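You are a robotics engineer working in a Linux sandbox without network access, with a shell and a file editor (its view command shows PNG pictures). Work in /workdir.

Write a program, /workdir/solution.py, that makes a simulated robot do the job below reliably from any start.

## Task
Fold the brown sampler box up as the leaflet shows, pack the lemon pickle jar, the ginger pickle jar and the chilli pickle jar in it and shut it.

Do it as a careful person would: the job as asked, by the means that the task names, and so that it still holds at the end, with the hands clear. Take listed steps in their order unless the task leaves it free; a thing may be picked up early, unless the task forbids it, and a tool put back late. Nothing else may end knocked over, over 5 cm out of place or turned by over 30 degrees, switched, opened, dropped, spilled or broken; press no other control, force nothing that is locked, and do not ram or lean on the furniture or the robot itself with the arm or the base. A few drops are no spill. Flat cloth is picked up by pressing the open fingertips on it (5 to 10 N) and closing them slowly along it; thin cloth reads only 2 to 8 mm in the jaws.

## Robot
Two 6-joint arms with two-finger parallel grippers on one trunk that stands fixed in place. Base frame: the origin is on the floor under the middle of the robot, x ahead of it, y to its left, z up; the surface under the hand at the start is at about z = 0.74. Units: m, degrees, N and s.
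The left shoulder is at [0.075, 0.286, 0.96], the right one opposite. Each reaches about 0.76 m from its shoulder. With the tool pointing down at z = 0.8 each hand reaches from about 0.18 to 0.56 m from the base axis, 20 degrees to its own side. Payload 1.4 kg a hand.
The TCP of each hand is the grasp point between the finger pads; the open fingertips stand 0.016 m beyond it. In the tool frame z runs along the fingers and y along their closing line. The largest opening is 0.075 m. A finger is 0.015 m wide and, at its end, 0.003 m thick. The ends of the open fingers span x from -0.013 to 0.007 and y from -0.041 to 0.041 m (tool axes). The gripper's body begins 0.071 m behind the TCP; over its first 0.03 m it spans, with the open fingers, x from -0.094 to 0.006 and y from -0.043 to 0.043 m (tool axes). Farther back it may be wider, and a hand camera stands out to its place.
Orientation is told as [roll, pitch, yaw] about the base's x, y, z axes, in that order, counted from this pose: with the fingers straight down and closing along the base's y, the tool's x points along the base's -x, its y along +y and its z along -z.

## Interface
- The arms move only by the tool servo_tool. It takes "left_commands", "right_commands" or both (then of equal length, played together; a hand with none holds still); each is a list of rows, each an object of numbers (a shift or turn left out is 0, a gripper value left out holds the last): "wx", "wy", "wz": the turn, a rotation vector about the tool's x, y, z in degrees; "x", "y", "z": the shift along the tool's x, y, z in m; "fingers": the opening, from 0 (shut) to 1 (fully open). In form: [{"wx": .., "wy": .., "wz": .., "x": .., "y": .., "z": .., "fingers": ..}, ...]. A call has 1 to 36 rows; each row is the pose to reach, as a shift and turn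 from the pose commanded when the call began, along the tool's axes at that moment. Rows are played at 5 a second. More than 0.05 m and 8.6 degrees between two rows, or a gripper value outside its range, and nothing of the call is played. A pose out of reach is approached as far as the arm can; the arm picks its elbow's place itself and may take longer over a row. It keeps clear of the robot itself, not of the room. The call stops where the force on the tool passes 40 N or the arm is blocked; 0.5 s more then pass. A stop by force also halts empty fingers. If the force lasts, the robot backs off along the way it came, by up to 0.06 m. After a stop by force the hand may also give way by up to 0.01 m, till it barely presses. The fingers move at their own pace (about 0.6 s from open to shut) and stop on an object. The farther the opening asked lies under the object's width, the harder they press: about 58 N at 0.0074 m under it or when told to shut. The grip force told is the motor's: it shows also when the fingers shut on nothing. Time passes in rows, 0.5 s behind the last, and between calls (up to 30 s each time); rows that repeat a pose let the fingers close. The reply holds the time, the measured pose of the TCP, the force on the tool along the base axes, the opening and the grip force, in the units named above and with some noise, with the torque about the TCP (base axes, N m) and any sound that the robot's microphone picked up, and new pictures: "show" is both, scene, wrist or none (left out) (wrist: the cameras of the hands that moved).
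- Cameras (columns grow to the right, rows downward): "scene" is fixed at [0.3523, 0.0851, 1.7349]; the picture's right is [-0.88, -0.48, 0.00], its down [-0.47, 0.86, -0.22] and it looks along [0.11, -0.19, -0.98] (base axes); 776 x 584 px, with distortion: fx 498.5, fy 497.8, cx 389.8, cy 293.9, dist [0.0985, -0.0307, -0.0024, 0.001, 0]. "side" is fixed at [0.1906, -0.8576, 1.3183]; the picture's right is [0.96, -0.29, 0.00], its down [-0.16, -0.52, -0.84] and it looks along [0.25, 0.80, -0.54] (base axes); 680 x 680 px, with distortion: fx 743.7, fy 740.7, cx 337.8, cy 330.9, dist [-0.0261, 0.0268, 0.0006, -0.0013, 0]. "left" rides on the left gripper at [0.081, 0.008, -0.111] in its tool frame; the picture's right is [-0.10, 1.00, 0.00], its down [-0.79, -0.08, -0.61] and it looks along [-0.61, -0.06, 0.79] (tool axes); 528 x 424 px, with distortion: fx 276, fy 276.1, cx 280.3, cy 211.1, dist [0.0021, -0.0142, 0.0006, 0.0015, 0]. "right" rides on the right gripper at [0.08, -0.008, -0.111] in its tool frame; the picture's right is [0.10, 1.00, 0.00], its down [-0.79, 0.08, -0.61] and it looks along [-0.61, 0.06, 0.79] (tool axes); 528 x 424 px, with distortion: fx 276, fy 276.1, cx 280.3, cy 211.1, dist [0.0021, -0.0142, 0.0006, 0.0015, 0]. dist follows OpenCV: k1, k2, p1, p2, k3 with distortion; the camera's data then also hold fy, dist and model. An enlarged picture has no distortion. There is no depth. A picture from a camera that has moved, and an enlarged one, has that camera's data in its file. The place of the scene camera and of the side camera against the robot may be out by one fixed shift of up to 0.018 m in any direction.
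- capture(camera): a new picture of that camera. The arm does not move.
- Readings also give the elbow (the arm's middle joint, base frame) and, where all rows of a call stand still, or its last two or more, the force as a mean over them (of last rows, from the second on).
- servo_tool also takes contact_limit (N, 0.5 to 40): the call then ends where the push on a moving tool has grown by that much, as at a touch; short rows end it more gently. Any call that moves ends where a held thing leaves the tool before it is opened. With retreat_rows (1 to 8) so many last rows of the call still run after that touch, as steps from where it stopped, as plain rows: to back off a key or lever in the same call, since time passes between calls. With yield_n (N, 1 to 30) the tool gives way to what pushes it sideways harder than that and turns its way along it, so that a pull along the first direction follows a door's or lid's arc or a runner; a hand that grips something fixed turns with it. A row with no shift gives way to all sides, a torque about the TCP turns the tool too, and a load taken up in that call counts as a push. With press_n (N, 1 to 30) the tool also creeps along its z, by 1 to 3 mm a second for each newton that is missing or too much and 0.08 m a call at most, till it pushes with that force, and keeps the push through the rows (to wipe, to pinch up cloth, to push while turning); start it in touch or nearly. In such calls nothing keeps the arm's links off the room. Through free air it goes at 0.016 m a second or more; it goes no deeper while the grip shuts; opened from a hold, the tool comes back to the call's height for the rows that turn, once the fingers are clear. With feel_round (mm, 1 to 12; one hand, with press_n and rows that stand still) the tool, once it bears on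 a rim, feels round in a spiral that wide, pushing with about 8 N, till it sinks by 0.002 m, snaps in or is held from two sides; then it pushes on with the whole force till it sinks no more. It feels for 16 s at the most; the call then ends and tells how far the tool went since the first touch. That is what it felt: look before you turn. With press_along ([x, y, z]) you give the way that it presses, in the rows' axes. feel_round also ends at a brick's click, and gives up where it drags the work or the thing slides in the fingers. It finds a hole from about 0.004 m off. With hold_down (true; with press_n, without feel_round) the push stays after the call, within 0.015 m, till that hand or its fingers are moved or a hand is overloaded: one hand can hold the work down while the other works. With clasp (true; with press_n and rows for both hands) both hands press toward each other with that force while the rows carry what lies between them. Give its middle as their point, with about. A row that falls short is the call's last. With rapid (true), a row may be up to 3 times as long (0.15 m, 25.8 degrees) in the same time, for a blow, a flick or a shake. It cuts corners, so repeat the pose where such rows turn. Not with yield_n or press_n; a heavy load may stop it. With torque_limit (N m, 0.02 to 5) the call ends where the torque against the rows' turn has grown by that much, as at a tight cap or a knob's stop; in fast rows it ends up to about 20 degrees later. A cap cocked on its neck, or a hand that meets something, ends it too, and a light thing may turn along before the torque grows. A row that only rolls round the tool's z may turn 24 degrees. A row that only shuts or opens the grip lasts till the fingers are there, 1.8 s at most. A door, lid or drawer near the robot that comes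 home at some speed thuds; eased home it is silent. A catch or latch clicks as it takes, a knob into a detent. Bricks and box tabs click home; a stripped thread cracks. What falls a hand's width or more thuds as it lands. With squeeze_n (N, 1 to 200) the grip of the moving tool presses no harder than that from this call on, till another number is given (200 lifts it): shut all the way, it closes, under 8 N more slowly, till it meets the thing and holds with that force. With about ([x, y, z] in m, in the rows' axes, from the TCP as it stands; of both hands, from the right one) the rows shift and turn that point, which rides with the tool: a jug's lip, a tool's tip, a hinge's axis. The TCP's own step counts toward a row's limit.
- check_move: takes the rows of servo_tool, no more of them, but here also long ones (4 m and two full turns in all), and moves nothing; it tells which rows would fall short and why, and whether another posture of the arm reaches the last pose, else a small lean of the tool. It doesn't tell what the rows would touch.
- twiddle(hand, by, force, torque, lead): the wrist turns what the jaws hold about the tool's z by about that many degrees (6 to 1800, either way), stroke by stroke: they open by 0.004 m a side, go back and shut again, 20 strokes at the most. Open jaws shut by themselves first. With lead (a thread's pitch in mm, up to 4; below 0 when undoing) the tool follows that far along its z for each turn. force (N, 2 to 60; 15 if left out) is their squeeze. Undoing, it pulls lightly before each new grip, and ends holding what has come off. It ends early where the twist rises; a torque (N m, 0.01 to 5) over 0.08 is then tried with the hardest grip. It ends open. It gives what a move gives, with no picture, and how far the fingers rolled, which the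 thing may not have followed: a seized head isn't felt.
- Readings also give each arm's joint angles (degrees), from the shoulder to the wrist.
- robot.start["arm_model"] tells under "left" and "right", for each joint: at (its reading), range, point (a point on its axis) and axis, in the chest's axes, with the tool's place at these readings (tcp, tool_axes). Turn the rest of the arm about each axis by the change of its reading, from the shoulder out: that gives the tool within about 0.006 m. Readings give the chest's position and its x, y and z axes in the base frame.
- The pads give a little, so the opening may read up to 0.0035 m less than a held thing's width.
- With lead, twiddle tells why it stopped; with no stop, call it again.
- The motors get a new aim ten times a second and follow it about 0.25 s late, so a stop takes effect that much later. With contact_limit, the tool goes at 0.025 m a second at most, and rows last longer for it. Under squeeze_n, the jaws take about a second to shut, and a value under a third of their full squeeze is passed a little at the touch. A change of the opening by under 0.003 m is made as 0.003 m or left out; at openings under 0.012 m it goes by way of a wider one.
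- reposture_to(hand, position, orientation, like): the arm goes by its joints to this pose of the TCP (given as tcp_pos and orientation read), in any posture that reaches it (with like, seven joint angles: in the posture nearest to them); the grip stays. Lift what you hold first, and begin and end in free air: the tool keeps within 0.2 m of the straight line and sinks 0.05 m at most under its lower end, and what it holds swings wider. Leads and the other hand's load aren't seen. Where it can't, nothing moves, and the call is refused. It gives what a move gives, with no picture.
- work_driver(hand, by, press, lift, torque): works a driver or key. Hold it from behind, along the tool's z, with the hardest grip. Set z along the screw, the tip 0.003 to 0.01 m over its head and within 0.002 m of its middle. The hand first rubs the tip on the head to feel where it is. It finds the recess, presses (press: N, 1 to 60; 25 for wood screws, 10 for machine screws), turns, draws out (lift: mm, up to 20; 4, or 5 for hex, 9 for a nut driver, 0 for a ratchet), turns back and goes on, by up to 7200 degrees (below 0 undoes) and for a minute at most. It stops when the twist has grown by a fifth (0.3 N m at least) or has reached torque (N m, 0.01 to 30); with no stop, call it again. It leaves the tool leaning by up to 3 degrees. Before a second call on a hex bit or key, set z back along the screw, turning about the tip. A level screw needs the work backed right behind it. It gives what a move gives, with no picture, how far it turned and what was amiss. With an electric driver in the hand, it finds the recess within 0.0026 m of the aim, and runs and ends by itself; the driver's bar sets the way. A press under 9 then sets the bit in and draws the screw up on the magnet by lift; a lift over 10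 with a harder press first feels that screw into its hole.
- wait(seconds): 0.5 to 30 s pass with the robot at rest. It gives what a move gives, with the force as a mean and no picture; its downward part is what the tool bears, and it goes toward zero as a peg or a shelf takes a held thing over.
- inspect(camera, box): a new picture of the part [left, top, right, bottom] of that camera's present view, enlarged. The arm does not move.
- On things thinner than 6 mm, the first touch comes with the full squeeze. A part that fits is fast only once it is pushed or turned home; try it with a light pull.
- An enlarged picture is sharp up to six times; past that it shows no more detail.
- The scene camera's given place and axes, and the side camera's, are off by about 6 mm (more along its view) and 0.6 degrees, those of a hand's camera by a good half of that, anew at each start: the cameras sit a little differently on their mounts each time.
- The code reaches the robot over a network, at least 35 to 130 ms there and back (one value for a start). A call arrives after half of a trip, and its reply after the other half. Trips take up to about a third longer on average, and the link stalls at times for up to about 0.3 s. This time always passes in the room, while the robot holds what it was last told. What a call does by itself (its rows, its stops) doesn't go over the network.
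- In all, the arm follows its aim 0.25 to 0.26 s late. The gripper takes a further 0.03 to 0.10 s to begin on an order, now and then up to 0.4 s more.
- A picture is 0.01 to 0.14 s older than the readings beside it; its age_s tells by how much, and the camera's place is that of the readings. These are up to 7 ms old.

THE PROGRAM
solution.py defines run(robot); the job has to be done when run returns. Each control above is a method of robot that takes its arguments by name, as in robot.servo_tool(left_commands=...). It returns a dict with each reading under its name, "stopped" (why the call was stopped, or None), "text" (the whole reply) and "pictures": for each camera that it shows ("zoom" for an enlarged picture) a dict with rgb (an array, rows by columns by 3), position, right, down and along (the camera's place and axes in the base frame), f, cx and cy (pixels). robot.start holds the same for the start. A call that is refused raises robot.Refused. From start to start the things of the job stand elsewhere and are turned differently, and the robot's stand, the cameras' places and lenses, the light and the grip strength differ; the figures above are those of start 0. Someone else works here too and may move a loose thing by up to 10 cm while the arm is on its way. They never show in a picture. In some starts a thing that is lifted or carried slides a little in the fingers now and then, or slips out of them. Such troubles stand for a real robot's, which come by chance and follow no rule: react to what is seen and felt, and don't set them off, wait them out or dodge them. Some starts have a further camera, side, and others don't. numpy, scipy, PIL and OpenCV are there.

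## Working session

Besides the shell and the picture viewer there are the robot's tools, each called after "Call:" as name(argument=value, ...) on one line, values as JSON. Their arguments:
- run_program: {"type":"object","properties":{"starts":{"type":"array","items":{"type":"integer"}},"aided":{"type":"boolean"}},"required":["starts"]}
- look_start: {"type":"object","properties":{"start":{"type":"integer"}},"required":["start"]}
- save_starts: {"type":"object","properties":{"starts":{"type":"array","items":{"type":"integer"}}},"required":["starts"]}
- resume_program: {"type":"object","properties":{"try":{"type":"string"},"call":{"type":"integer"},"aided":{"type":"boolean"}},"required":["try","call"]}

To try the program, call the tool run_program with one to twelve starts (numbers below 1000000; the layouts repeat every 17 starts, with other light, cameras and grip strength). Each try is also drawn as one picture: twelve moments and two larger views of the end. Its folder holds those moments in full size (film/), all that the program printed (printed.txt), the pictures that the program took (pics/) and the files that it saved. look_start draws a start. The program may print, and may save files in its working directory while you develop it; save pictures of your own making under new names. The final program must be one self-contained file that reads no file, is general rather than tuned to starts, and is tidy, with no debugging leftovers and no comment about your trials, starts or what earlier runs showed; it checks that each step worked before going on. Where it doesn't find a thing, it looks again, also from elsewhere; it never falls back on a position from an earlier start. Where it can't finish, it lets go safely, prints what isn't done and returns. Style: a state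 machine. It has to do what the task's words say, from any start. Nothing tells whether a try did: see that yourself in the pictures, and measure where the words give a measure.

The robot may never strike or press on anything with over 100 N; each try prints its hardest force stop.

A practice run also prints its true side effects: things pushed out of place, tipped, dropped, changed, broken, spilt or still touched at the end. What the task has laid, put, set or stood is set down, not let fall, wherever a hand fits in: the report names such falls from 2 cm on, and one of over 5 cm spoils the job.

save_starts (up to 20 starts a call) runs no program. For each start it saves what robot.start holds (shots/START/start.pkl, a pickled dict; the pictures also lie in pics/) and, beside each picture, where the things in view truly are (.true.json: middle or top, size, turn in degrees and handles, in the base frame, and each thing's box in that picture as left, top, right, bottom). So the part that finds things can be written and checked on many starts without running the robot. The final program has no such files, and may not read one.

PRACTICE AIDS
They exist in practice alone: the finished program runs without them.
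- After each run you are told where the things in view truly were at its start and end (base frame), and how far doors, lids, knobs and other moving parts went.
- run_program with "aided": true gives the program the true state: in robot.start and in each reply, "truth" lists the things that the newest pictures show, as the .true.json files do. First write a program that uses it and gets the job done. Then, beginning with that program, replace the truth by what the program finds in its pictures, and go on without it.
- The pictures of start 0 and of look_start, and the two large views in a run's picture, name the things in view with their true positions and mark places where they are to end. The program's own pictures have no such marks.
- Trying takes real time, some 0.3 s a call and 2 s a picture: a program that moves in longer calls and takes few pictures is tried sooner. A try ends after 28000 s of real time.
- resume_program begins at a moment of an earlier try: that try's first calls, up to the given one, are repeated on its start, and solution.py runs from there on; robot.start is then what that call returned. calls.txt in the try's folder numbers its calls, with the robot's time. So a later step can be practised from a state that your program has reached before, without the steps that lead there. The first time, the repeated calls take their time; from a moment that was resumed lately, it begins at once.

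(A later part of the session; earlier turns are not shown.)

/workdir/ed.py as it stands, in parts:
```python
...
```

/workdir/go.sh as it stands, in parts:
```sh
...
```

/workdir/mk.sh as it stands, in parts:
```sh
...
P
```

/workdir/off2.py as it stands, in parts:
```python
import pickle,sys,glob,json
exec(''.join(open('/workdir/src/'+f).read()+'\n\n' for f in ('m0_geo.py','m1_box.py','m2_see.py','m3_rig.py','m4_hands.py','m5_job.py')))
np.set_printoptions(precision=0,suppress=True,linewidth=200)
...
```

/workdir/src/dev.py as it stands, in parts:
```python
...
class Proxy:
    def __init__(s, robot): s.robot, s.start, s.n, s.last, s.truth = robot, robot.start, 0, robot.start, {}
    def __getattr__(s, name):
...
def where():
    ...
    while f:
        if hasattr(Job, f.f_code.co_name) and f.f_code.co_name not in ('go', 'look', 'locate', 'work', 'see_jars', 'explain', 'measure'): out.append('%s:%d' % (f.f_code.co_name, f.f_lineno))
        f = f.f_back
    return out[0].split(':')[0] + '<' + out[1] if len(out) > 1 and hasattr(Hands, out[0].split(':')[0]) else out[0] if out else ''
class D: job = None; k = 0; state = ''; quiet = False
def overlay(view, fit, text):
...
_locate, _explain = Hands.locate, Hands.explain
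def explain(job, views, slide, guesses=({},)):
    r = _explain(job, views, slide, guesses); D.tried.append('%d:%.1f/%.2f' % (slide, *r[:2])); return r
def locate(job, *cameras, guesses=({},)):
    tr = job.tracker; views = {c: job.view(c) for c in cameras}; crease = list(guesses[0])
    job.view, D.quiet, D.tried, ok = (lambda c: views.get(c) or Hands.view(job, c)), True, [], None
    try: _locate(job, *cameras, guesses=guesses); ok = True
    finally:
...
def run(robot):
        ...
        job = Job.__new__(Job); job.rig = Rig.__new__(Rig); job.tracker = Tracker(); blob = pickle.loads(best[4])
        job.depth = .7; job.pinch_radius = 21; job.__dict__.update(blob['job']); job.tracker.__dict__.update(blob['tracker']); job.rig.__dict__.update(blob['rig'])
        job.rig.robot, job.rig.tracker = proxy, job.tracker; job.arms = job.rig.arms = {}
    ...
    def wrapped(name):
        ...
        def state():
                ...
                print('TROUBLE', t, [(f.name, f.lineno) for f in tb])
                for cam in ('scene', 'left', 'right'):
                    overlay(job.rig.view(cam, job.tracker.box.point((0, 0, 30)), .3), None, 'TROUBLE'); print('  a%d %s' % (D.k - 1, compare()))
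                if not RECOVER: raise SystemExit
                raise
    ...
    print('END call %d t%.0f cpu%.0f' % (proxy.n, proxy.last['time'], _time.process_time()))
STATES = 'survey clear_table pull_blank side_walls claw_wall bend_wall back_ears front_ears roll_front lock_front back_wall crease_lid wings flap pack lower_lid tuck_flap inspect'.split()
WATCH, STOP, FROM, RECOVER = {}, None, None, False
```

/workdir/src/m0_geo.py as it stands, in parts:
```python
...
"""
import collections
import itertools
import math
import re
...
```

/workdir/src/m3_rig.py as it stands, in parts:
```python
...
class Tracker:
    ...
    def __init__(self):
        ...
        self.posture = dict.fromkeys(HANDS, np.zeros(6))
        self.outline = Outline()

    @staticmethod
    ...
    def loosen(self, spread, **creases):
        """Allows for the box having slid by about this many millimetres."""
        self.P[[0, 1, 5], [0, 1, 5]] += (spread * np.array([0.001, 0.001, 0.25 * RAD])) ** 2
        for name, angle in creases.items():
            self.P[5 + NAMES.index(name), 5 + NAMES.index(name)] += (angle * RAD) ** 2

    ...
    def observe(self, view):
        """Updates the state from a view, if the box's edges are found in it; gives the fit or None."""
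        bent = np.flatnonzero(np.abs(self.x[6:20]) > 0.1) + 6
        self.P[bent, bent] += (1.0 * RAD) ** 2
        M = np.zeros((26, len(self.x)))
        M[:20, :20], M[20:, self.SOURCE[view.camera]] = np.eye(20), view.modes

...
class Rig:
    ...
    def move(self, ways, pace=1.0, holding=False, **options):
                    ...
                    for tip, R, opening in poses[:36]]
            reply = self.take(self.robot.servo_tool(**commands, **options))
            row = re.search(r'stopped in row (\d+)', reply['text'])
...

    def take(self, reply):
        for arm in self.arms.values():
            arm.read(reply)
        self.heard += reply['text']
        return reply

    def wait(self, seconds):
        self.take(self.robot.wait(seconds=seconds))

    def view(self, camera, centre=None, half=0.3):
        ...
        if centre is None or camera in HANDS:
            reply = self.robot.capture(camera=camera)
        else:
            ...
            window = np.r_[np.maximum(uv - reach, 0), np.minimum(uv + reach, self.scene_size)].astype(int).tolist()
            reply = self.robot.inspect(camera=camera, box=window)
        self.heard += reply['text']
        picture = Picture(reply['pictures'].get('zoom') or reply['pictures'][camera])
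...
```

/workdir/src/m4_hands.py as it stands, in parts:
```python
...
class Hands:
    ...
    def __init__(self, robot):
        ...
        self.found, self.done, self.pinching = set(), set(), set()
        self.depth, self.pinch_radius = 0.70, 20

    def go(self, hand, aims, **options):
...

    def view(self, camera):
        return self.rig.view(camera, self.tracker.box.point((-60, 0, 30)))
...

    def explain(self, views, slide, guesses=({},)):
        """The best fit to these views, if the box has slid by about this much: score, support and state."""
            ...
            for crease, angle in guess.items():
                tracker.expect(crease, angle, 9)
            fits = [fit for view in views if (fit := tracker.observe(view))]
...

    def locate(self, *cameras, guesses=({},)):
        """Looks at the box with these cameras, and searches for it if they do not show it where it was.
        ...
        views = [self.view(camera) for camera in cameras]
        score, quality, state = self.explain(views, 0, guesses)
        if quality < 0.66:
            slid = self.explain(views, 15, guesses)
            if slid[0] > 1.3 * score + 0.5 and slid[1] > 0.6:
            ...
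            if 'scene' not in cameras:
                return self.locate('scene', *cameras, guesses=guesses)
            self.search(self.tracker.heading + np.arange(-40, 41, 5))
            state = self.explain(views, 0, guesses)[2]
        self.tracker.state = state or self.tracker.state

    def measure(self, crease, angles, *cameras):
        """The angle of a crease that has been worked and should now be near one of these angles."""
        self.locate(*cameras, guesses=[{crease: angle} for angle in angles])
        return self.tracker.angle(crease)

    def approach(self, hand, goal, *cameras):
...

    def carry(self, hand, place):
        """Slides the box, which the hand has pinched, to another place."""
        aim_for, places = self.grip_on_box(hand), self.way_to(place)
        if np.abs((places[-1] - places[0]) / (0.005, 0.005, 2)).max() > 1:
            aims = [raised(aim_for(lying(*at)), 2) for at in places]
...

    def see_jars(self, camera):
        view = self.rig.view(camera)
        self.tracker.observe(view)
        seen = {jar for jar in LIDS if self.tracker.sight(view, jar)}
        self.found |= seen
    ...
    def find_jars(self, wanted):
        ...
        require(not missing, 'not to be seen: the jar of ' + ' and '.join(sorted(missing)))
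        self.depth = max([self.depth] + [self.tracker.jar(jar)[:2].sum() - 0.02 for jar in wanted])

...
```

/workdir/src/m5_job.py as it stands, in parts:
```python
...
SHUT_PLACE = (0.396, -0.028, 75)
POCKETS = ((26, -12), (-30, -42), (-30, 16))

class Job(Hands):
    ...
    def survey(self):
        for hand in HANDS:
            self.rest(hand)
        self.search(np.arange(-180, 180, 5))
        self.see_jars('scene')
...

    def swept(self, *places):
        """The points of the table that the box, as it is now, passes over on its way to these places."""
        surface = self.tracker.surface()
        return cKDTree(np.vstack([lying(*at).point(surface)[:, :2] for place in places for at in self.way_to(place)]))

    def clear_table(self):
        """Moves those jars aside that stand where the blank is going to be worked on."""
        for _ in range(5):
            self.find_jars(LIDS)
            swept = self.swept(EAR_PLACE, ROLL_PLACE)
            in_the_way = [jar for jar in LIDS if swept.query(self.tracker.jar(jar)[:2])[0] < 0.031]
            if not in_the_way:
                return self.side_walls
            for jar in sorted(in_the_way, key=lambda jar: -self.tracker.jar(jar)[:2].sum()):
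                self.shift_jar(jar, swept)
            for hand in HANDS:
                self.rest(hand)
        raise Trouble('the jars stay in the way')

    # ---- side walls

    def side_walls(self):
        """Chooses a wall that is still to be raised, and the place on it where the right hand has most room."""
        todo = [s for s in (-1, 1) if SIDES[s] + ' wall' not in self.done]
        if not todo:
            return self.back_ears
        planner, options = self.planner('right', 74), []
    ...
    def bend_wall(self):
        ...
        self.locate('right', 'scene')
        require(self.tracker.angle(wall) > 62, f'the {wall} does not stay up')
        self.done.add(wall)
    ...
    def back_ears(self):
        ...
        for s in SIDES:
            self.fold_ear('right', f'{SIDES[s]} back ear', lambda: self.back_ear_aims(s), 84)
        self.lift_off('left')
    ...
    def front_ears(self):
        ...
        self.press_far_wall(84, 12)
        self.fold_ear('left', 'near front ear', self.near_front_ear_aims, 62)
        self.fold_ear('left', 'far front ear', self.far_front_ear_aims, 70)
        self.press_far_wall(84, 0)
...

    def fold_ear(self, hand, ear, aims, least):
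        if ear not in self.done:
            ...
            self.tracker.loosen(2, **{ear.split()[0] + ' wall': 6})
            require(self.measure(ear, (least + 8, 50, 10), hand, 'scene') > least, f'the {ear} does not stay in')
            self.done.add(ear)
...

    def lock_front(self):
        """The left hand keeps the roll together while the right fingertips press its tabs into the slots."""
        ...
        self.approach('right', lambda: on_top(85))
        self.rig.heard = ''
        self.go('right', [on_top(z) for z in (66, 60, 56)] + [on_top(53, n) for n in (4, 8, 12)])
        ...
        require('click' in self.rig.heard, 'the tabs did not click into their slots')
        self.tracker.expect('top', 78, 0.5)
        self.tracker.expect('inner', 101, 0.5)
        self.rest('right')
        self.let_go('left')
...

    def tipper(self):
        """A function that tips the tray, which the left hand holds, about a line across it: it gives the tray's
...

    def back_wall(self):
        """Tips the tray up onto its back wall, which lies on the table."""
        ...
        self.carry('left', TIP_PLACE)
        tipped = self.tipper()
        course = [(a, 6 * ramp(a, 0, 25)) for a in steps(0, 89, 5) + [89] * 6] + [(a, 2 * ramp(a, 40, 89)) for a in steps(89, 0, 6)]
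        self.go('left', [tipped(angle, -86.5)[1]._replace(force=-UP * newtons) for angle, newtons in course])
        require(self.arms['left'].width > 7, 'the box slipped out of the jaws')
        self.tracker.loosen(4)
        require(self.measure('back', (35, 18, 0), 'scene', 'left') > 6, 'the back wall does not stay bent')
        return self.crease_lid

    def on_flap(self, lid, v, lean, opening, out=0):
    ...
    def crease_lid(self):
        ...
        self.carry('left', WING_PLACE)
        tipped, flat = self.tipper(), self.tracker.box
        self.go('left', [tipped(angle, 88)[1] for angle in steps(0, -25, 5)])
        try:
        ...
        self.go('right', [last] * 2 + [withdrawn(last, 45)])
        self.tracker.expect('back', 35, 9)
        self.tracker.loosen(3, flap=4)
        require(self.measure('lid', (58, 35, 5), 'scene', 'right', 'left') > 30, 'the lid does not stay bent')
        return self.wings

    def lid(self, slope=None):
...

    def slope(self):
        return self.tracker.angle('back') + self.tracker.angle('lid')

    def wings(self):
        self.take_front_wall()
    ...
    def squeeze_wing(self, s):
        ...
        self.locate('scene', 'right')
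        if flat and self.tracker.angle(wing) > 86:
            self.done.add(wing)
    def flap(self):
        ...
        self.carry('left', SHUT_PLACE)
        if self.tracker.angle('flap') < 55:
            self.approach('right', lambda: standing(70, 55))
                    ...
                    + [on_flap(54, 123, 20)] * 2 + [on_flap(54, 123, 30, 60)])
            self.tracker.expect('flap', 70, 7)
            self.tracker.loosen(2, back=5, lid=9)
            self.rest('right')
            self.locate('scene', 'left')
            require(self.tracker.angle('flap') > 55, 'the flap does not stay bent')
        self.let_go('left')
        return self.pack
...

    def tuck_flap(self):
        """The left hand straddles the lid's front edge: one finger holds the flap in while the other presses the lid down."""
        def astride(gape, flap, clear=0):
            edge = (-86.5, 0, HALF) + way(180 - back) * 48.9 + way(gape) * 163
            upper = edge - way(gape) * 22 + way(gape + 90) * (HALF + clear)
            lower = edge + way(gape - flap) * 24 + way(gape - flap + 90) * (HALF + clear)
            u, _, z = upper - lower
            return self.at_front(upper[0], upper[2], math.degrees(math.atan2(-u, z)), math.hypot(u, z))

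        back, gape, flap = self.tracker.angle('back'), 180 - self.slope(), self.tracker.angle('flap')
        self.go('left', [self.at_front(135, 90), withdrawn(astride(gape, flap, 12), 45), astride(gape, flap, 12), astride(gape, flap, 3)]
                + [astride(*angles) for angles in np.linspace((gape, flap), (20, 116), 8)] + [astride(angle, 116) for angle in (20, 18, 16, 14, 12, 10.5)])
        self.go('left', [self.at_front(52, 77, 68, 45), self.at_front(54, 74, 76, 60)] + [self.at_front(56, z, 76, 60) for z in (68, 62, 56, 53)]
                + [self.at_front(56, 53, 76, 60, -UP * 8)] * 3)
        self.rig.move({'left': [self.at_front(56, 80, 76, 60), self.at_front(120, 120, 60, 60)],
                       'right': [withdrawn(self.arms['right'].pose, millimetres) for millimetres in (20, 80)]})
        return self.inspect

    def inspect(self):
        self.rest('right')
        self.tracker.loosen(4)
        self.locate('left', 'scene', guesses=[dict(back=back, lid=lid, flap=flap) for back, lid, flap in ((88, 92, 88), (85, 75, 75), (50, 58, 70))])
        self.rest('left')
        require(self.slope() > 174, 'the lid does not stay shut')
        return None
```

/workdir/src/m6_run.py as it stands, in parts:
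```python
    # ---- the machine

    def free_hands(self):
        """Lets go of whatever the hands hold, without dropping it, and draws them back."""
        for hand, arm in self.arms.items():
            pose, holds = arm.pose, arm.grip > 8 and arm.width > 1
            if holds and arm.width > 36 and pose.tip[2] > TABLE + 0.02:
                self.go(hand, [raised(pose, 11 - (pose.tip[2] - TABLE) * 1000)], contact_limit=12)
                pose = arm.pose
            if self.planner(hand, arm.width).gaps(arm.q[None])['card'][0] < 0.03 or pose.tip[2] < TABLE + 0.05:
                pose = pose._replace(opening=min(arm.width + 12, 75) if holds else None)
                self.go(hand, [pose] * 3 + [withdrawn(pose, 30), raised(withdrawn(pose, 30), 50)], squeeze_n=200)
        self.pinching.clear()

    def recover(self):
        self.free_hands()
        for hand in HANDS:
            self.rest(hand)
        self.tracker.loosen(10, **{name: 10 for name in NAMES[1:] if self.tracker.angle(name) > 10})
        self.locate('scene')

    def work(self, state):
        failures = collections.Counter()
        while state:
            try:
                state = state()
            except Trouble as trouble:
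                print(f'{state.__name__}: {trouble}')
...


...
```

Call:
resume_program(try="095_start13", call=289, aided=true)

```text
start 13: the program ran to its end; ended at 584 s after 25 calls; force stops 0; side effects: none; picture: runs/097_start13/film.png
truly, at the start (base frame, m): brown sampler box middle [0.503, -0.16, 0.741], turned 155.0 degrees; lemon pickle jar middle [0.582, 0.055, 0.76], turned 112.0 degrees; brown sampler box inside top [0.503, -0.162, 0.743], turned 155.0 degrees; ginger pickle jar middle [0.44, 0.176, 0.76], turned 132.0 degrees; chilli pickle jar middle [0.687, -0.004, 0.76], turned 164.0 degrees; brown sampler box right side middle [0.407, -0.116, 0.741], turned to 0.0 degrees (shut 90.0, open 0.0); brown sampler box right back ear middle [0.361, -0.217, 0.741], turned to 0.0 degrees (shut 90.0, open 0.0); brown sampler box right front ear middle [0.454, -0.014, 0.741], turned to -0.0 degrees (shut 90.0, open 0.0); brown sampler box right lid wing middle [0.324, -0.32, 0.741], turned to 0.0 degrees (shut 90.0, open 0.0); brown sampler box back wall middle [0.457, -0.261, 0.741], turned to -0.0 degrees (shut 90.0, open 0.0); brown sampler box inner wall middle [0.573, -0.009, 0.741], turned to 0.0 degrees (shut 90.0, open 0.0); brown sampler box wall top middle [0.561, -0.034, 0.741], turned to -0.0 degrees (shut 90.0, open 0.0); brown sampler box lid middle [0.413, -0.358, 0.741], turned to 0.0 degrees (shut 90.0, open 0.0); brown sampler box front wall middle [0.55, -0.059, 0.741], turned to -0.0 degrees (shut 90.0, open 0.0); brown sampler box left side middle [0.6, -0.205, 0.741], turned to 0.0 degrees (shut 90.0, open 0.0); brown sampler box left back ear middle [0.553, -0.305, 0.741], turned to 0.0 degrees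 (shut 90.0, open 0.0)
truly, at the end (base frame, m): brown sampler box middle [0.402, 0.003, 0.741], turned 164.0 degrees; brown sampler box wall top middle [0.425, 0.083, 0.791], turned to 84.9 degrees (shut 90.0, open 0.0); brown sampler box lid flap middle [0.422, 0.074, 0.792], turned to 91.1 degrees (shut 90.0, open 0.0); brown sampler box front wall middle [0.426, 0.086, 0.766], turned to 89.4 degrees (shut 90.0, open 0.0); brown sampler box right lid wing middle [0.329, 0.02, 0.783], turned to 93.6 degrees (shut 90.0, open 0.0); brown sampler box inner wall middle [0.424, 0.079, 0.767], turned to 94.2 degrees (shut 90.0, open 0.0); brown sampler box right side middle [0.323, 0.024, 0.766], turned to 88.9 degrees (shut 90.0, open 0.0); brown sampler box lid middle [0.4, -0.006, 0.801], turned to 85.6 degrees (shut 90.0, open 0.0); brown sampler box right back ear middle [0.327, -0.063, 0.766], turned to 89.3 degrees (shut 90.0, open 0.0); brown sampler box left lid wing middle [0.475, -0.02, 0.783], turned to 93.7 degrees (shut 90.0, open 0.0); brown sampler box left side middle [0.481, -0.019, 0.766], turned to 88.9 degrees (shut 90.0, open 0.0); brown sampler box back wall middle [0.379, -0.082, 0.766], turned to 86.8 degrees (shut 90.0, open 0.0); brown sampler box left back ear middle [0.432, -0.092, 0.766], turned to 89.3 degrees (shut 90.0, open 0.0); leaflet middle [0.693, -0.364, 0.873], turned -123.0 degrees
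truly, parts that move: brown sampler box right side turns from 90 (shut) to 0 (open) degrees: 0 at the start, 0 to 88.9 on the way, 88.9 at the end; brown sampler box right back ear turns from 90 (shut) to 0 (open) degrees: 0 at the start, 0 to 91.1 on the way, 89.3 at the end; brown sampler box right front ear turns from 90 (shut) to 0 (open) degrees: -0 at the start, -0 to 89.6 on the way, 89.6 at the end; brown sampler box right lid wing turns from 90 (shut) to 0 (open) degrees: 0 at the start, 0 to 94.8 on the way, 93.6 at the end; brown sampler box back wall turns from 90 (shut) to 0 (open) degrees: -0 at the start, -0 to 90.5 on the way, 86.8 at the end; brown sampler box inner wall turns from 90 (shut) to 0 (open) degrees: 0 at the start, 0 to 103.7 on the way, 94.2 at the end; brown sampler box wall top turns from 90 (shut) to 0 (open) degrees: -0 at the start, -0 to 84.9 on the way, 84.9 at the end; brown sampler box lid turns from 90 (shut) to 0 (open) degrees: 0 at the start, 0 to 87.4 on the way, 85.6 at the end
```

```bash
/workdir/go.sh
```

```text
#### runs/097_start13
resumed 0.0 /workdir/runs/096_start13/snap289.pkl
== lower_lid call 289 t546 cpu0
  a0 L approach<lower_lid:1757 0:6.4/0.85 fro=90-1 top=75-11 inn=104+7 bac=6+3 lid=38-2 fla=67+7 Fwa=89+0 FFea=90-7 FBea=89-2 Nwa=89+2 NBea=88-2 box(396 -35 75 t0) err(1 5 -0.5)
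    lower_lid:1758 l tip[90. -2. 42.] F[2. 0. 2.] w0.0 g31 
  a1 R approach<lower_lid:1761 0:11.0/0.99 fla=67+2 Fwi=95-1 Nwi=95+4
    lower_lid:1762 r tip[-106.    0.   62.] F[ 1. -1. -3.] w74.9 g0 
    lower_lid:1765 l tip[84.  1. 44.] F[ 8. -3.  0.] w0.0 g30 
    lower_lid:1765 r tip[-78.   1.  70.] F[-13.   0.   2.] w74.9 g0 
    lower_lid:1767 r tip[-57.   1.  54.] F[-8.  1.  3.] w75.0 g0 
    lower_lid:1768 l tip[136.   2.  56.] F[ 1. -2. -3.] w0.0 g31 
  a2 LS lower_lid:1770 0:24.9/0.79 [bac 86] [lid 70] bac=85+1 lid=71-1 box(399 -27 76 t0)
== tuck_flap call 300 t566 cpu3
    tuck_flap:1784 l tip[61. -1. 63.] F[ 2. -0.  3.] w26.6 g0 a4 lid=87-17 fla=112-44 NFea=90-5
    tuck_flap:1786 l tip[75. -2. 54.] F[-3.  1. 21.] w58.5 g0 a5 top=85-22 inn=95+17 fla=98-30 box(405 -4 73 t0) err(-5 -19 2.7)
    tuck_flap:1788 l tip[146.  -0. 102.] F[-1.  2. -1.] w59.5 g0 a6 fla=91-24 box(402 3 74 t0) err(-2 -26 1.7)
    tuck_flap:1788 r tip[-101.   11.  123.] F[ 1. -1. -1.] w74.9 g0 a7
== inspect call 307 t577 cpu3
  a8 LS inspect:1795 0:25.1/0.68 [bac 99] [lid 72] [fla 93] bac=87+13 lid=86-14 fla=91+2 err(-1 -6 0.5)
TROUBLE the lid does not stay shut [('inspect', 1797)]
  a10  NBea=89+1
  a11 
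  a12 
END call 314 t583 cpu5
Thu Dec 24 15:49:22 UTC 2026
```

```bash
cd /workdir/runs/097_start13 && python3 /workdir/sheet.py /workdir/v/a.png 3 528 a002.png a004.png a005.png a006.png a008.png a009.png
```

```text
(no output)
```

View /workdir/v/a.png

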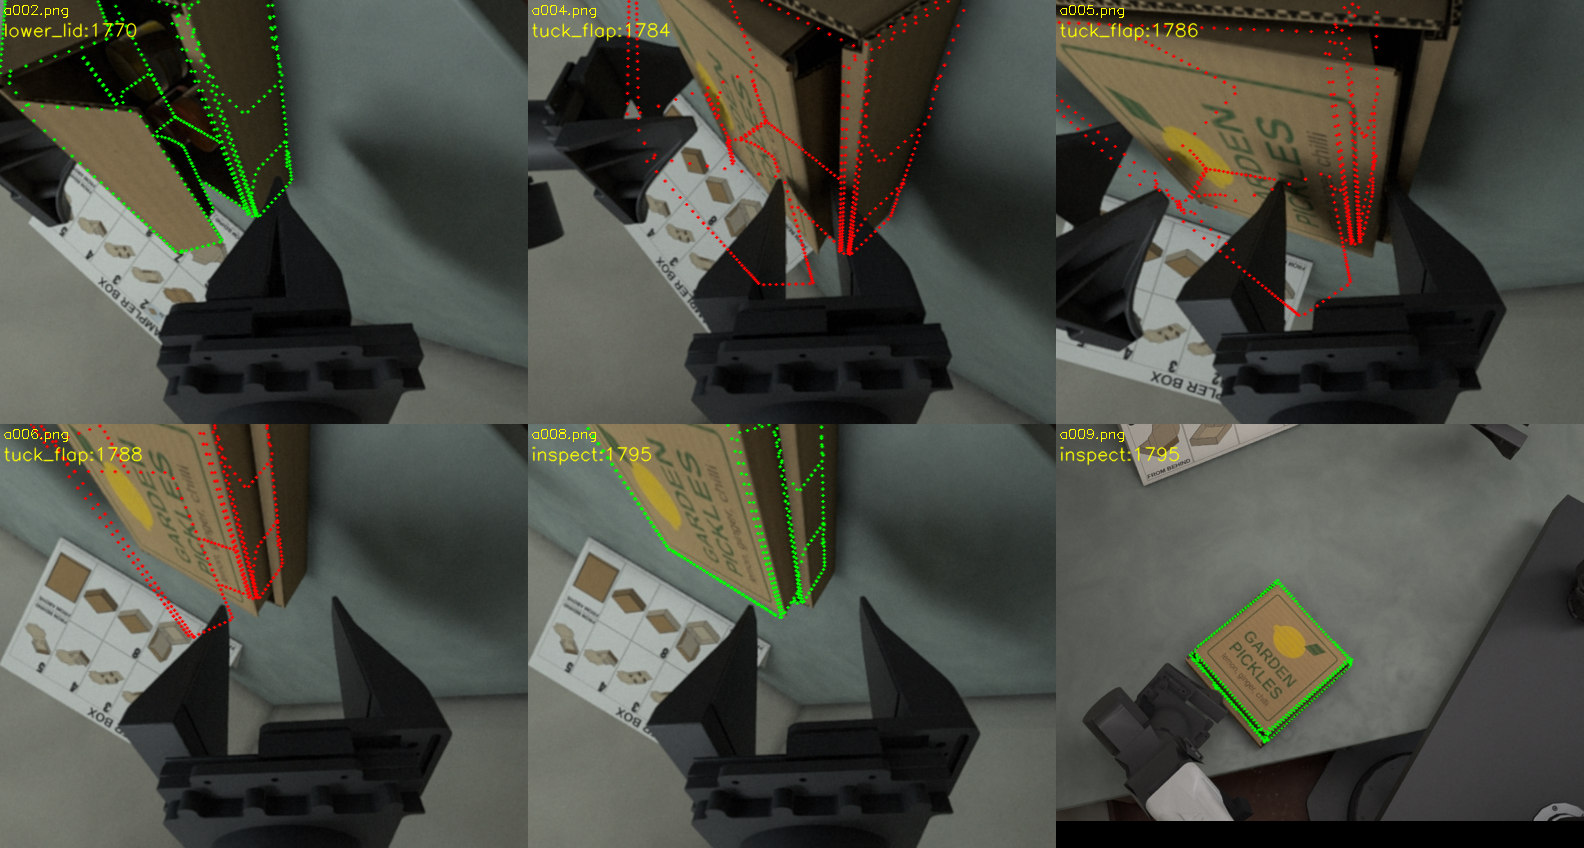

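```bash
cd /workdir && cat > /tmp/e.py <<'E'
exec(open('/workdir/ed.py').read())
between('m5_job.py','    def tuck_flap(self):',None,'''    def tuck_flap(self):
        """The left hand straddles the lid's front edge: one finger holds the flap in while the other presses the lid down."""
        def astride(gape, flap, clear=0, lower=None):
            edge = (-86.5, 0, HALF) + way(180 - back) * 48.9 + way(gape) * 163
            upper = edge - way(gape) * 22 + way(gape + 90) * (HALF + clear)
            u, _, z = upper - (lower or edge + way(gape - flap) * 21 + way(gape - flap + 90) * (HALF + clear))
            return self.at_front(upper[0], upper[2], math.degrees(math.atan2(-u, z)), math.hypot(u, z))

        back, gape, flap = self.tracker.angle('back'), 180 - self.slope(), self.tracker.angle('flap')
        self.go('left', [self.at_front(135, 90), withdrawn(astride(gape, flap, 12), 45), astride(gape, flap, 12), astride(gape, flap, 3)]
                + [astride(*angles) for angles in np.linspace((gape, flap), (20, 118), 8)] + [astride(angle, 118) for angle in (20, 18, 16, 14, 12, 12)])
        self.go('left', [astride(gape, 90, 0, (u, 0, z)) for gape, u, z in ((11.5, 76, 67), (11, 86, 70), (10, 100, 69), (8, 110, 62), (5, 112, 54), (2, 112, 46), (0, 112, 41))])
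        self.rig.move({'left': [astride(10, 90, 0, (112, 0, 68)), self.at_front(115, 120, 60, 60)],
                       'right': [withdrawn(self.arms['right'].pose, millimetres) for millimetres in (20, 80)]})
        self.tracker.loosen(6)
        self.look_at_lid()
        require(self.slope() > 168, 'the flap did not go in')
        return self.press_lid

    def look_at_lid(self):
        self.locate('left', 'scene', spread=3, guesses=[dict(back=back, lid=lid, flap=flap) for back, lid, flap in (
            (87, 93, 88), (87, 85, 90), (86, 74, 72), (65, 62, 70), (45, 55, 70))])

    def press_lid(self):
        """Presses the lid and the front wall's top home."""
        self.rest('left')
        self.approach('right', lambda: self.on_top(58, 0, 110))
        for u, newtons in ((58, 10), (82, 20), (58, 10)):
            self.go('right', [self.on_top(u, 0, z) for z in (80, 70, 62, 56)] + [self.on_top(u, 0, 53, newtons * k) for k in (0.3, 0.6, 1, 1, 1, 1, 1)] + [self.on_top(u, 0, 80)])
        self.rest('right')
        return self.inspect

    def inspect(self):
        self.travel('left', self.at_front(115, 120, 60, 60))
        self.tracker.loosen(3)
        self.look_at_lid()
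        self.rest('left')
        require(self.slope() > 176, 'the lid does not stay shut')
        return None
''')
between('m5_job.py','    def lock_front(self):','        self.rig.heard = ','''    def on_top(self, u, v, z, newtons=0):
        return self.tracker.box.aim((u, v, z), (0.1, 0.1, -1), (-1, 0, 0), 0, -UP * newtons)

    def lock_front(self):
        """The left hand keeps the roll together while the right fingertips press its tabs into the slots."""
        def on_top(z, newtons=0):
            return self.on_top(81.5, -48, z, newtons)

        self.approach('right', lambda: on_top(85))
''')
sub('m5_job.py','(0.1, 0.1, -1), (-1, 0, 0), 0, -UP * newtons)','(0.15 * ramp(v, -48, 0), 0.1, -1), (-1, 0, 0), 0, -UP * newtons)')
s=open('src/m4_hands.py').read()
s=s.replace("def explain(self, views, slide, guesses=({},)):","def explain(self, views, slide, guesses=({},), spread=0):").replace("tracker.expect(crease, angle, 9)","tracker.expect(crease, angle, spread)").replace("def locate(self, *cameras, guesses=({},)):","def locate(self, *cameras, guesses=({},), spread=9):").replace(", 0, guesses)",", 0, guesses, spread)").replace(", 15, guesses)",", 15, guesses, spread)").replace("*cameras, guesses=guesses)","*cameras, guesses=guesses, spread=spread)")
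open('src/m4_hands.py','w').write(s)
s=open('/workdir/src/dev.py').read()
s=s.replace("tuck_flap inspect","tuck_flap press_lid inspect").replace("def explain(job, views, slide, guesses=({},)):\n    r = _explain(job, views, slide, guesses)","def explain(job, views, slide, *a):\n    r = _explain(job, views, slide, *a)").replace("def locate(job, *cameras, guesses=({},)):","def locate(job, *cameras, guesses=({},), **k):").replace("_locate(job, *cameras, guesses=guesses)","_locate(job, *cameras, guesses=guesses, **k)").replace("'explain', 'measure')","'explain', 'measure', 'look_at_lid')")
open('/workdir/src/dev.py','w').write(s)
E
python3 /tmp/e.py; cat > /tmp/t.py <<'E'
exec(open('/workdir/off2.py').read())
load('/workdir/runs/096_start13/snap289.pkl')
for h in HANDS: park(h)
for p in ((.401,-.023,75),(.405,.005,75)):
    mk(p,back=87,lid=90,flap=88)
    print(chk('right',[job.on_top(u,0,z,n) for u,z,n in ((58,110,0),(82,80,0),(82,53,20))]))
E
python3 /tmp/t.py;  ./mk.sh "WATCH={'press_lid':'','tuck_flap':'hand'}"
```

```text
(12, {'table': 36, 'wall': 106, 'jar': 30, 'leaflet': 212, 'chest': 131, 'card': -6, 'arm': 121}, array([ 43.,  69.,  30.,  76.,  79., -32.]))
(-99, {'table': 35, 'wall': 95, 'jar': 50, 'leaflet': 225, 'chest': 86, 'card': -6, 'arm': 106}, array([ 44.,  73.,  14.,  87.,  79., -31.]))
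```

Call:
resume_program(try="097_start13", call=300, aided=true)

```text
start 13: the program ran to its end; ended at 589 s after 16 calls; force stops 0; side effects: none; picture: runs/098_start13/film.png
truly, at the start (base frame, m): brown sampler box middle [0.503, -0.16, 0.741], turned 155.0 degrees; lemon pickle jar middle [0.582, 0.055, 0.76], turned 112.0 degrees; brown sampler box inside top [0.503, -0.162, 0.743], turned 155.0 degrees; ginger pickle jar middle [0.44, 0.176, 0.76], turned 132.0 degrees; chilli pickle jar middle [0.687, -0.004, 0.76], turned 164.0 degrees; brown sampler box right side middle [0.407, -0.116, 0.741], turned to 0.0 degrees (shut 90.0, open 0.0); brown sampler box right back ear middle [0.361, -0.217, 0.741], turned to 0.0 degrees (shut 90.0, open 0.0); brown sampler box right front ear middle [0.454, -0.014, 0.741], turned to -0.0 degrees (shut 90.0, open 0.0); brown sampler box right lid wing middle [0.324, -0.32, 0.741], turned to 0.0 degrees (shut 90.0, open 0.0); brown sampler box back wall middle [0.457, -0.261, 0.741], turned to -0.0 degrees (shut 90.0, open 0.0); brown sampler box inner wall middle [0.573, -0.009, 0.741], turned to 0.0 degrees (shut 90.0, open 0.0); brown sampler box wall top middle [0.561, -0.034, 0.741], turned to -0.0 degrees (shut 90.0, open 0.0); brown sampler box lid middle [0.413, -0.358, 0.741], turned to 0.0 degrees (shut 90.0, open 0.0); brown sampler box front wall middle [0.55, -0.059, 0.741], turned to -0.0 degrees (shut 90.0, open 0.0); brown sampler box left side middle [0.6, -0.205, 0.741], turned to 0.0 degrees (shut 90.0, open 0.0); brown sampler box left back ear middle [0.553, -0.305, 0.741], turned to 0.0 degrees (shut 90.0, open 0.0)
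truly, at the end (base frame, m): brown sampler box middle [0.4, -0.027, 0.741], turned 165.0 degrees; brown sampler box inside top [0.399, -0.029, 0.743], turned 165.0 degrees; brown sampler box wall top middle [0.421, 0.054, 0.791], turned to 75.1 degrees (shut 90.0, open 0.0); brown sampler box inner wall middle [0.42, 0.05, 0.768], turned to 103.8 degrees (shut 90.0, open 0.0); brown sampler box lid flap middle [0.419, 0.046, 0.764], turned to 85.1 degrees (shut 90.0, open 0.0); brown sampler box front wall middle [0.421, 0.057, 0.766], turned to 89.6 degrees (shut 90.0, open 0.0); brown sampler box lid middle [0.398, -0.034, 0.787], turned to 94.7 degrees (shut 90.0, open 0.0); brown sampler box left lid wing middle [0.472, -0.051, 0.768], turned to 93.7 degrees (shut 90.0, open 0.0); brown sampler box left side middle [0.479, -0.048, 0.766], turned to 89.6 degrees (shut 90.0, open 0.0); brown sampler box right lid wing middle [0.325, -0.012, 0.768], turned to 93.7 degrees (shut 90.0, open 0.0); brown sampler box right side middle [0.321, -0.007, 0.766], turned to 89.6 degrees (shut 90.0, open 0.0); brown sampler box back wall middle [0.378, -0.112, 0.766], turned to 87.6 degrees (shut 90.0, open 0.0); brown sampler box left back ear middle [0.431, -0.121, 0.766], turned to 89.8 degrees (shut 90.0, open 0.0); brown sampler box right back ear middle [0.326, -0.094, 0.766], turned to 89.8 degrees (shut 90.0, open 0.0)
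truly, parts that move: brown sampler box right side turns from 90 (shut) to 0 (open) degrees: 0 at the start, 0 to 89.6 on the way, 89.6 at the end; brown sampler box right back ear turns from 90 (shut) to 0 (open) degrees: 0 at the start, 0 to 91.1 on the way, 89.8 at the end; brown sampler box right front ear turns from 90 (shut) to 0 (open) degrees: -0 at the start, -0 to 89.6 on the way, 89.6 at the end; brown sampler box right lid wing turns from 90 (shut) to 0 (open) degrees: 0 at the start, 0 to 94.8 on the way, 93.7 at the end; brown sampler box back wall turns from 90 (shut) to 0 (open) degrees: -0 at the start, -0 to 90.5 on the way, 87.6 at the end; brown sampler box inner wall turns from 90 (shut) to 0 (open) degrees: 0 at the start, 0 to 103.8 on the way, 103.8 at the end; brown sampler box wall top turns from 90 (shut) to 0 (open) degrees: -0 at the start, -0 to 75.4 on the way, 75.1 at the end; brown sampler box lid turns from 90 (shut) to 0 (open) degrees: 0 at the start, 0 to 94.7 on the way, 94.7 at the end
```

```bash
/workdir/go.sh
```

```text
#### runs/098_start13
resumed 0.001 /workdir/runs/097_start13/snap300.pkl
== tuck_flap call 300 t566 cpu1
    tuck_flap:1786 l tip[63. -1. 67.] F[2. 0. 1.] w24.1 g1 a0 fro=90+1 top=75-12 inn=104+9 bac=87-0 lid=86-16 fla=107-40 FFea=90-5 FBea=89-3 NFea=90-5 NBea=89-2 Nwi=94+5 box(400 -27 75 t0) err(-0 4 0.7)
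    tuck_flap:1788 l tip[79. -1. 48.] F[-1. -0.  3.] w61.4 g0 a1 lid=93-23 fla=87-20
    tuck_flap:1789 l tip[141.  -0. 103.] F[-1. -4. -2.] w60.4 g0 a2 Nwa=89+3
    tuck_flap:1789 r tip[-103.   12.  123.] F[ 0. -3. -1.] w74.9 g0 a3
  a4 LS tuck_flap:1792 0:35.0/0.77 [bac 89] [lid 89] [fla 88] lid=93-4 fla=87+1 FBea=90-6
== press_lid call 309 t576 cpu4
  a6 R approach<press_lid:1803 0:16.9/0.94 bac=88+2 lid=93-7 Fwa=89+1 Fwi=94+2
    press_lid:1805 r tip[59.  1. 78.] F[ 1. -1.  0.] w0.0 g39 
    press_lid:1805 r tip[59.  1. 78.] F[ 1. -1.  0.] w0.0 g39 
TROUBLE a pose is out of reach [('press_lid', 1805), ('go', 1006)]
  a7 
  a8 
  a9 
END call 316 t589 cpu5
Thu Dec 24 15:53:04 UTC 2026
```

```bash
cd /workdir
cat > /tmp/e.py <<'E'
exec(open('/workdir/ed.py').read())
# tracker: fixed creases
sub('m3_rig.py',"        bent = np.flatnonzero(np.abs(self.x[6:20]) > 0.1) + 6\n        self.P[bent, bent] += (1.0 * RAD) ** 2\n","        self.loosen(0, **{name: 1 for name in NAMES[1:] if abs(self.angle(name)) > 6})\n")
sub('m3_rig.py','''        """Allows for the box having slid by about this many millimetres."""''','''        """Allows for the box having slid by about this many millimetres, and for creases having moved, unless they are locked."""''')
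sub('m3_rig.py','''        for name, angle in creases.items():
            self.P[5 + NAMES.index(name), 5 + NAMES.index(name)] += (angle * RAD) ** 2''','''        for name in creases.keys() - self.locked:
            self.P[5 + NAMES.index(name), 5 + NAMES.index(name)] += (creases[name] * RAD) ** 2

    def lock(self, name, angle):
        self.expect(name, angle, 0.3)
        self.locked.add(name)''')
sub('m3_rig.py',"        self.outline = Outline()\n","        self.outline, self.locked = Outline(), set()\n")
# hands
sub('m4_hands.py',"        self.depth, self.pinch_radius = 0.70, 20\n","        self.depth, self.pinch_radius, self.tipped = 0.70, 20, None\n")
sub('m4_hands.py',"        self.tracker.state = state or self.tracker.state\n","""        self.tracker.state = state or self.tracker.state
        if 'scene' in cameras and self.slope() < 85:
            self.notice_moved_jars(views[cameras.index('scene')])

    def slope(self):
        return self.tracker.angle('back') + self.tracker.angle('lid')
""")
between('m5_job.py',"    def slope(self):","    def wings(self)","")
sub('m4_hands.py','''        """Slides the box, which the hand has pinched, to another place."""
''','''        """Slides the box, which the hand has pinched, to another place."""
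        require(not self.jars_near(self.swept(place), 0.02), 'a jar stands in the way')
''')
sub('m4_hands.py','''    def carry(self, hand''','''    def swept(self, *places):
        """The points of the table that the box passes over on its way to these places, with room to fold and to hold it."""
        u, v, _ = self.tracker.outline.cloud.T
        needed = self.tracker.outline.cloud[(u < 135) & (np.abs(v) < 105) | ('front wall' not in self.done)]
        return cKDTree(np.vstack([lying(*at).point(needed)[:, :2] for place in places for at in self.way_to(place)]))

    def carry(self, hand''')
sub('m4_hands.py','''    def see_jars(self, camera):''','''    def jars_near(self, points, distance):
        return [jar for jar in LIDS if jar not in self.done and points.query(self.tracker.jar(jar)[:2])[0] < distance]

    def notice_moved_jars(self, view):
        for jar in self.found - self.done:
            seen = spot_lid(view.picture, self.tracker.eye(view), jar)
            if seen and seen[1] > 0.7 and np.linalg.norm((seen[0] - self.tracker.jar(jar))[:2]) > 0.025:
                self.tracker.put_jar(jar, seen[0], 10)

    def see_jars(self, camera):''')
sub('m4_hands.py',"for jar in LIDS if self.tracker.sight(view, jar)}","for jar in LIDS if self.tracker.sight(view, jar)}")
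sub('m4_hands.py',"[self.tracker.jar(jar)[:2].sum() - 0.02 for jar in wanted])","[self.tracker.jar(jar)[:2].sum() - 0.02 for jar in wanted])")
between('m5_job.py',"    def swept(self","    # ---- side walls",'''    def clear_table(self):
        """Moves those jars aside that stand where the box is going to be worked on."""
        places = (TIP_PLACE, WING_PLACE, SHUT_PLACE) if 'front wall' in self.done else (EAR_PLACE, ROLL_PLACE)
        if 'flap' not in self.done:
            self.find_jars([jar for jar in LIDS if jar not in self.done])
            swept = self.swept(*places)
            if in_the_way := self.jars_near(swept, 0.031):
                for jar in sorted(in_the_way, key=lambda jar: -self.tracker.jar(jar)[:2].sum()):
                    self.shift_jar(jar, swept)
                self.rest_both()
                return self.clear_table
        return self.next_step()

    def next_step(self):
        return next(getattr(self, state) for state, parts in STEPS if not self.done.issuperset(parts))

''')
sub('m4_hands.py',"    def view(self, camera):","    def rest_both(self):\n        for hand in HANDS:\n            self.rest(hand)\n\n    def view(self, camera):")
s=open('src/m5_job.py').read().replace("        for hand in HANDS:\n            self.rest(hand)\n","        self.rest_both()\n"); open('src/m5_job.py','w').write(s)
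sub('m5_job.py',"POCKETS = ","""
# The steps of the job in their order: the state that begins each, and what it gets done.
STEPS = (('side_walls', ('far wall', 'near wall')), ('back_ears', ('near back ear', 'far back ear')),
         ('front_ears', ('near front ear', 'far front ear')), ('roll_front', ('front wall',)), ('back_wall', ('back wall',)),
         ('crease_lid', ('lid crease',)), ('wings', ('near wing', 'far wing')), ('flap', ('flap',)), ('pack', tuple(LIDS)),
         ('lower_lid', ('flap in the tray',)), ('press_lid', ('shut lid',)))

# The least angles at which the creases have to stay for the later steps.
LEAST = {'far wall': 60, 'near wall': 60, 'near back ear': 84, 'far back ear': 84, 'near front ear': 62, 'far front ear': 70,
         'near wing': 86, 'far wing': 86, 'flap': 52}

POCKETS = """)
sub('m5_job.py',"lambda: self.back_ear_aims(s), 84)","lambda: self.back_ear_aims(s))")
sub('m5_job.py',"self.near_front_ear_aims, 62)","self.near_front_ear_aims)")
sub('m5_job.py',"self.far_front_ear_aims, 70)","self.far_front_ear_aims)")
sub('m5_job.py',"def fold_ear(self, hand, ear, aims, least):","def fold_ear(self, hand, ear, aims):")
sub('m5_job.py',"(least + 8, 50, 10), hand, 'scene') > least,","(LEAST[ear] + 8, 50, 10), hand, 'scene') > LEAST[ear],")
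sub('m5_job.py',"require(self.tracker.angle(wall) > 62,","require(self.tracker.angle(wall) > LEAST[wall],")
sub('m5_job.py',"        if not todo:\n            return self.back_ears","        if not todo:\n            return self.next_step()")
sub('m5_job.py',"""        self.tracker.expect('top', 78, 0.5)
        self.tracker.expect('inner', 101, 0.5)
""","""        self.done.add('front wall')
        for name, angle in (('front', 89.5), ('top', 77), ('inner', 102), ('near wall', 89), ('far wall', 89), ('near front ear', 90), ('far front ear', 90)):
            self.tracker.lock(name, angle)
""")
between('m5_job.py',"    def on_top(self","    def lock_front",'''    def on_top(self, u, v, z, newtons=0, lean=(0, 0.1)):
        return self.tracker.box.aim((u, v, z), (*lean, -1), (-1, 0, 0), 0, -UP * newtons)

''')
between('m5_job.py',"    def tipper(self):","    def back_wall",'''    def prepare_tipping(self):
        """Sets up the function that tips the tray, which the left hand holds, about a line across it: it gives the
        tray's frame and the hand's aim. The tray slides on the table meanwhile, so that the hand stays within reach."""
        box, aim_for = self.tracker.box, self.grip_on_box('left')

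        def tipped(angle, hinge):
            c, s = cs(angle)
            axes, edge = box.axes @ rot(ALONG, -angle), box.point((hinge + (83 - hinge) * (1 - c) + 30 * s, 0, 0))
            tray = Frame(edge - axes[:, 0] * hinge / 1000, axes)
            return tray, aim_for(tray)._replace(at=edge - box.axes[:, 0] * 0.049)
        self.tipped = tipped

    def level_tray(self):
        """Lays the tray flat again, if the left hand holds it tipped."""
        if self.tipped:
            tipped, self.tipped = self.tipped, None
            tray, flat = tipped(0, 0)
            angle = -rotvec(self.arms['left'].pose.R @ flat.R.T) @ tray.axes[:, 1] / RAD
            if abs(angle) > 4:
                self.go('left', [tipped(a, 88 if angle < 0 else -86.5)[1] for a in steps(angle, 0, 5)])

''')
sub('m5_job.py',"        tipped = self.tipper()\n","        self.prepare_tipping()\n")
sub('m5_job.py',"[tipped(angle, -86.5)[1]._replace(force=-UP * newtons) for angle, newtons in course])\n","[self.tipped(angle, -86.5)[1]._replace(force=-UP * newtons) for angle, newtons in course])\n        self.level_tray()\n")
sub('m5_job.py',"'the back wall does not stay bent')\n","'the back wall does not stay bent')\n        self.done.add('back wall')\n")
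sub('m5_job.py',"        tipped, flat = self.tipper(), self.tracker.box\n","        self.prepare_tipping()\n        tipped, flat = self.tipped, self.tracker.box\n")
sub('m5_job.py',"        self.tracker.expect('back', 35, 9)\n","        self.level_tray()\n        self.tracker.expect('back', 28, 12)\n")
sub('m5_job.py',"'the lid does not stay bent')\n","'the lid does not stay bent')\n        self.done.add('lid crease')\n")
sub('m5_job.py',"if flat and self.tracker.angle(wing) > 86:","if flat and self.tracker.angle(wing) > LEAST[wing]:")
sub('m5_job.py',"        if self.tracker.angle('flap') < 55:","        if 'flap' not in self.done:")
sub('m5_job.py',"""            self.locate('scene', 'left')
            require(self.tracker.angle('flap') > 55, 'the flap does not stay bent')
""","""            require(self.measure('flap', (68, 30, 0), 'scene', 'left') > LEAST['flap'], 'the flap does not stay bent')
            self.done.add('flap')
""")
sub('m5_job.py',"            self.tracker.expect('flap', 70, 7)\n","")
sub('m5_job.py',"        require(self.slope() > 168, 'the flap did not go in')\n","        require(self.slope() > 168, 'the flap did not go in')\n        self.done.add('flap in the tray')\n")
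between('m5_job.py',"    def press_lid(self):",None,'''    def press_lid(self):
        """Presses the lid and the front wall's top home."""
        def on_top(u, z, newtons=0):
            return self.on_top(u, 0, z, newtons, (0.3, -0.15))

        self.rest('left')
        self.approach('right', lambda: on_top(62, 110))
        for u, newtons in ((60, 10), (85, 20)):
            self.go('right', [on_top(u, z) for z in (80, 70, 62, 57)] + [on_top(u, 54, newtons * k) for k in (0.3, 0.6) + (1,) * 6] + [on_top(u, 80)])
        self.rest('right')
        return self.inspect

    def inspect(self):
        self.travel('left', self.at_front(115, 120, 60, 60))
        self.tracker.loosen(3)
        self.look_at_lid()
        require(self.slope() > 175, 'the lid does not stay shut')
        self.done.add('shut lid')
        self.rest('left')
        return None
''')
open('src/m6_run.py','w').write('''    # ---- the machine

    def free_hand(self, hand):
        """Lets go of whatever the hand holds, without dropping it, and draws the hand back."""
        arm = self.arms[hand]
        holds = arm.grip > 8 and arm.width > 1
        if holds and arm.width > 36 and arm.pose.tip[2] > TABLE + 0.02:
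            with contextlib.suppress(Trouble):
                self.go(hand, [raised(arm.pose, 11 - (arm.pose.tip[2] - TABLE) * 1000)], contact_limit=12)
        pose = arm.pose._replace(opening=min(arm.width + 14, 75) if holds else None)
        if self.planner(hand, arm.width).gaps(arm.q[None])['card'][0] < 0.03 or pose.tip[2] < TABLE + 0.05:
            for aims in ([pose] * 3, [withdrawn(pose, 30)], [raised(withdrawn(pose, 30), 50)]):
                with contextlib.suppress(Trouble):
                    self.go(hand, aims, squeeze_n=200)
        self.pinching.discard(hand)

    def free_hands(self):
        self.free_hand('right')
        with contextlib.suppress(Trouble):
            self.level_tray()
        self.free_hand('left')
        for hand in ('right', 'left', 'right'):
            with contextlib.suppress(Trouble):
                self.rest(hand)

    def recover(self):
        """With the hands clear, looks at how things stand, and strikes off what has come undone."""
        self.free_hands()
        if not self.found:
            return self.survey
        tracker = self.tracker
        tracker.loosen(10, **{name: 10 for name in NAMES[1:] if tracker.angle(name) > 10})
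        if self.done.issuperset(LIDS):
            self.travel('left', self.at_front(115, 120, 60, 60))
            self.look_at_lid()
            self.done.discard('flap in the tray')
            if self.slope() > 168:
                self.done.add('flap in the tray')
                return self.press_lid
        else:
            self.look_round()
        self.done -= {name for name, least in LEAST.items() if tracker.angle(name) < least - 8}
        return self.clear_table

    def look_round(self):
        """Finds the box again, with the fixed camera and with a hand above it."""
        rolled = 'front wall' not in self.done and 'far front ear' in self.done
        guesses = [dict(front=a, top=b / 2, inner=b / 2) for a, b in ((2, 2), (25, 15), (48, 50), (50, 95), (88, 95), (88, 170))] if rolled else [{}]
        self.locate('scene', guesses=guesses)
        tip = self.tracker.box.point((40, 0, 160))
        tip[:2] = np.clip(tip[:2], (0.34, -0.07), (0.42, 0.05))
        self.travel('left', Aim(tip, facing(self.arms['left'].radial(tip), 15), 75))
        self.locate('left', 'scene', guesses=guesses)
        self.rest('left')

    def work(self, state):
        """Runs the states. After a step that went wrong it recovers and goes on with the first step that is not done."""
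        visits, failures = collections.Counter(), collections.Counter()
        while state and max(failures.values(), default=0) < 5:
            visits[state.__name__] += 1
            try:
                require(visits[state.__name__] < 25, 'no headway')
                state = state()
            except Trouble as trouble:
                print(f'{state.__name__}: {trouble}')
                failures[state.__name__] += 1
                state = self.recover
        if state:
            self.free_hands()
            print('Not done:', ', '.join(part + ' jar' * (part in LIDS) for _, parts in STEPS for part in parts if part not in self.done))
        else:
            print('The box is folded, packed and shut.')


def run(robot):
    job = Job(robot)
    job.work(job.survey)
''')
sub('m0_geo.py',"import collections\n","import collections\nimport contextlib\n")
sub('m3_rig.py',"reply = self.take(self.robot.servo_tool(**commands, **options))","reply = self.take(self.call('servo_tool', **commands, **options))")
sub('m3_rig.py',"self.take(self.robot.wait(seconds=seconds))","self.take(self.call('wait', seconds=seconds))")
sub('m3_rig.py',"reply = self.robot.capture(camera=camera)","reply = self.call('capture', camera=camera)")
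sub('m3_rig.py',"reply = self.robot.inspect(camera=camera, box=window)\n        self.heard += reply['text']","reply = self.call('inspect', camera=camera, box=window)")
sub('m3_rig.py',"""    def take(self, reply):
        for arm in self.arms.values():
            arm.read(reply)
        self.heard += reply['text']
""","""    def call(self, control, **arguments):
        try:
            reply = getattr(self.robot, control)(**arguments)
        except self.robot.Refused as refusal:
            raise Trouble(str(refusal)) from refusal
        self.heard += reply['text']
        return reply

    def take(self, reply):
        for arm in self.arms.values():
            arm.read(reply)
""")
s=open('/workdir/src/dev.py').read()
s=s.replace("s.robot, s.start, s.n, s.last, s.truth = robot, robot.start, 0, robot.start, {}","s.robot, s.start, s.n, s.last, s.truth, s.Refused = robot, robot.start, 0, robot.start, {}, robot.Refused")
s=s.replace("job.depth = .7; job.pinch_radius = 21;","job.tipped = None;").replace("press_lid inspect'","press_lid inspect recover'").replace("WATCH, STOP, FROM, RECOVER = {}, None, None, False","WATCH, STOP, FROM, RECOVER = {}, None, None, True")
s=s.replace("""                for cam in ('scene', 'left', 'right'):
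                    overlay(job.rig.view(cam, job.tracker.box.point((0, 0, 30)), .3), None, 'TROUBLE'); print('  a%d %s' % (D.k - 1, compare()))
                if not RECOVER: raise SystemExit""","""                post = dict(job.tracker.posture), job.tracker.state
                for cam in ('scene', 'left', 'right'): overlay(job.rig.view(cam, job.tracker.box.point((0, 0, 30)), .3), None, 'TROUBLE')
                job.tracker.posture, job.tracker.state = post; print('  a%d-%d %s' % (D.k - 3, D.k - 1, compare())); D.troubles += 1
                if D.troubles > RECOVER * 3: raise SystemExit""").replace("class D: job = None;","class D: troubles = 0; job = None;")
open('/workdir/src/dev.py','w').write(s)
E
python3 /tmp/e.py && ./mk.sh "" && python3 -m pyflakes solution.py 2>/dev/null | head; sed -n '/def roll_front/,/self.take_far_wall/p' src/m5_job.py | head -3
```

```text
    def roll_front(self):
        def behind(front, roll, lean, gap=0, radius=33):
            """The inner finger behind the inner wall, with the front wall at one angle and the roll at another."""
```

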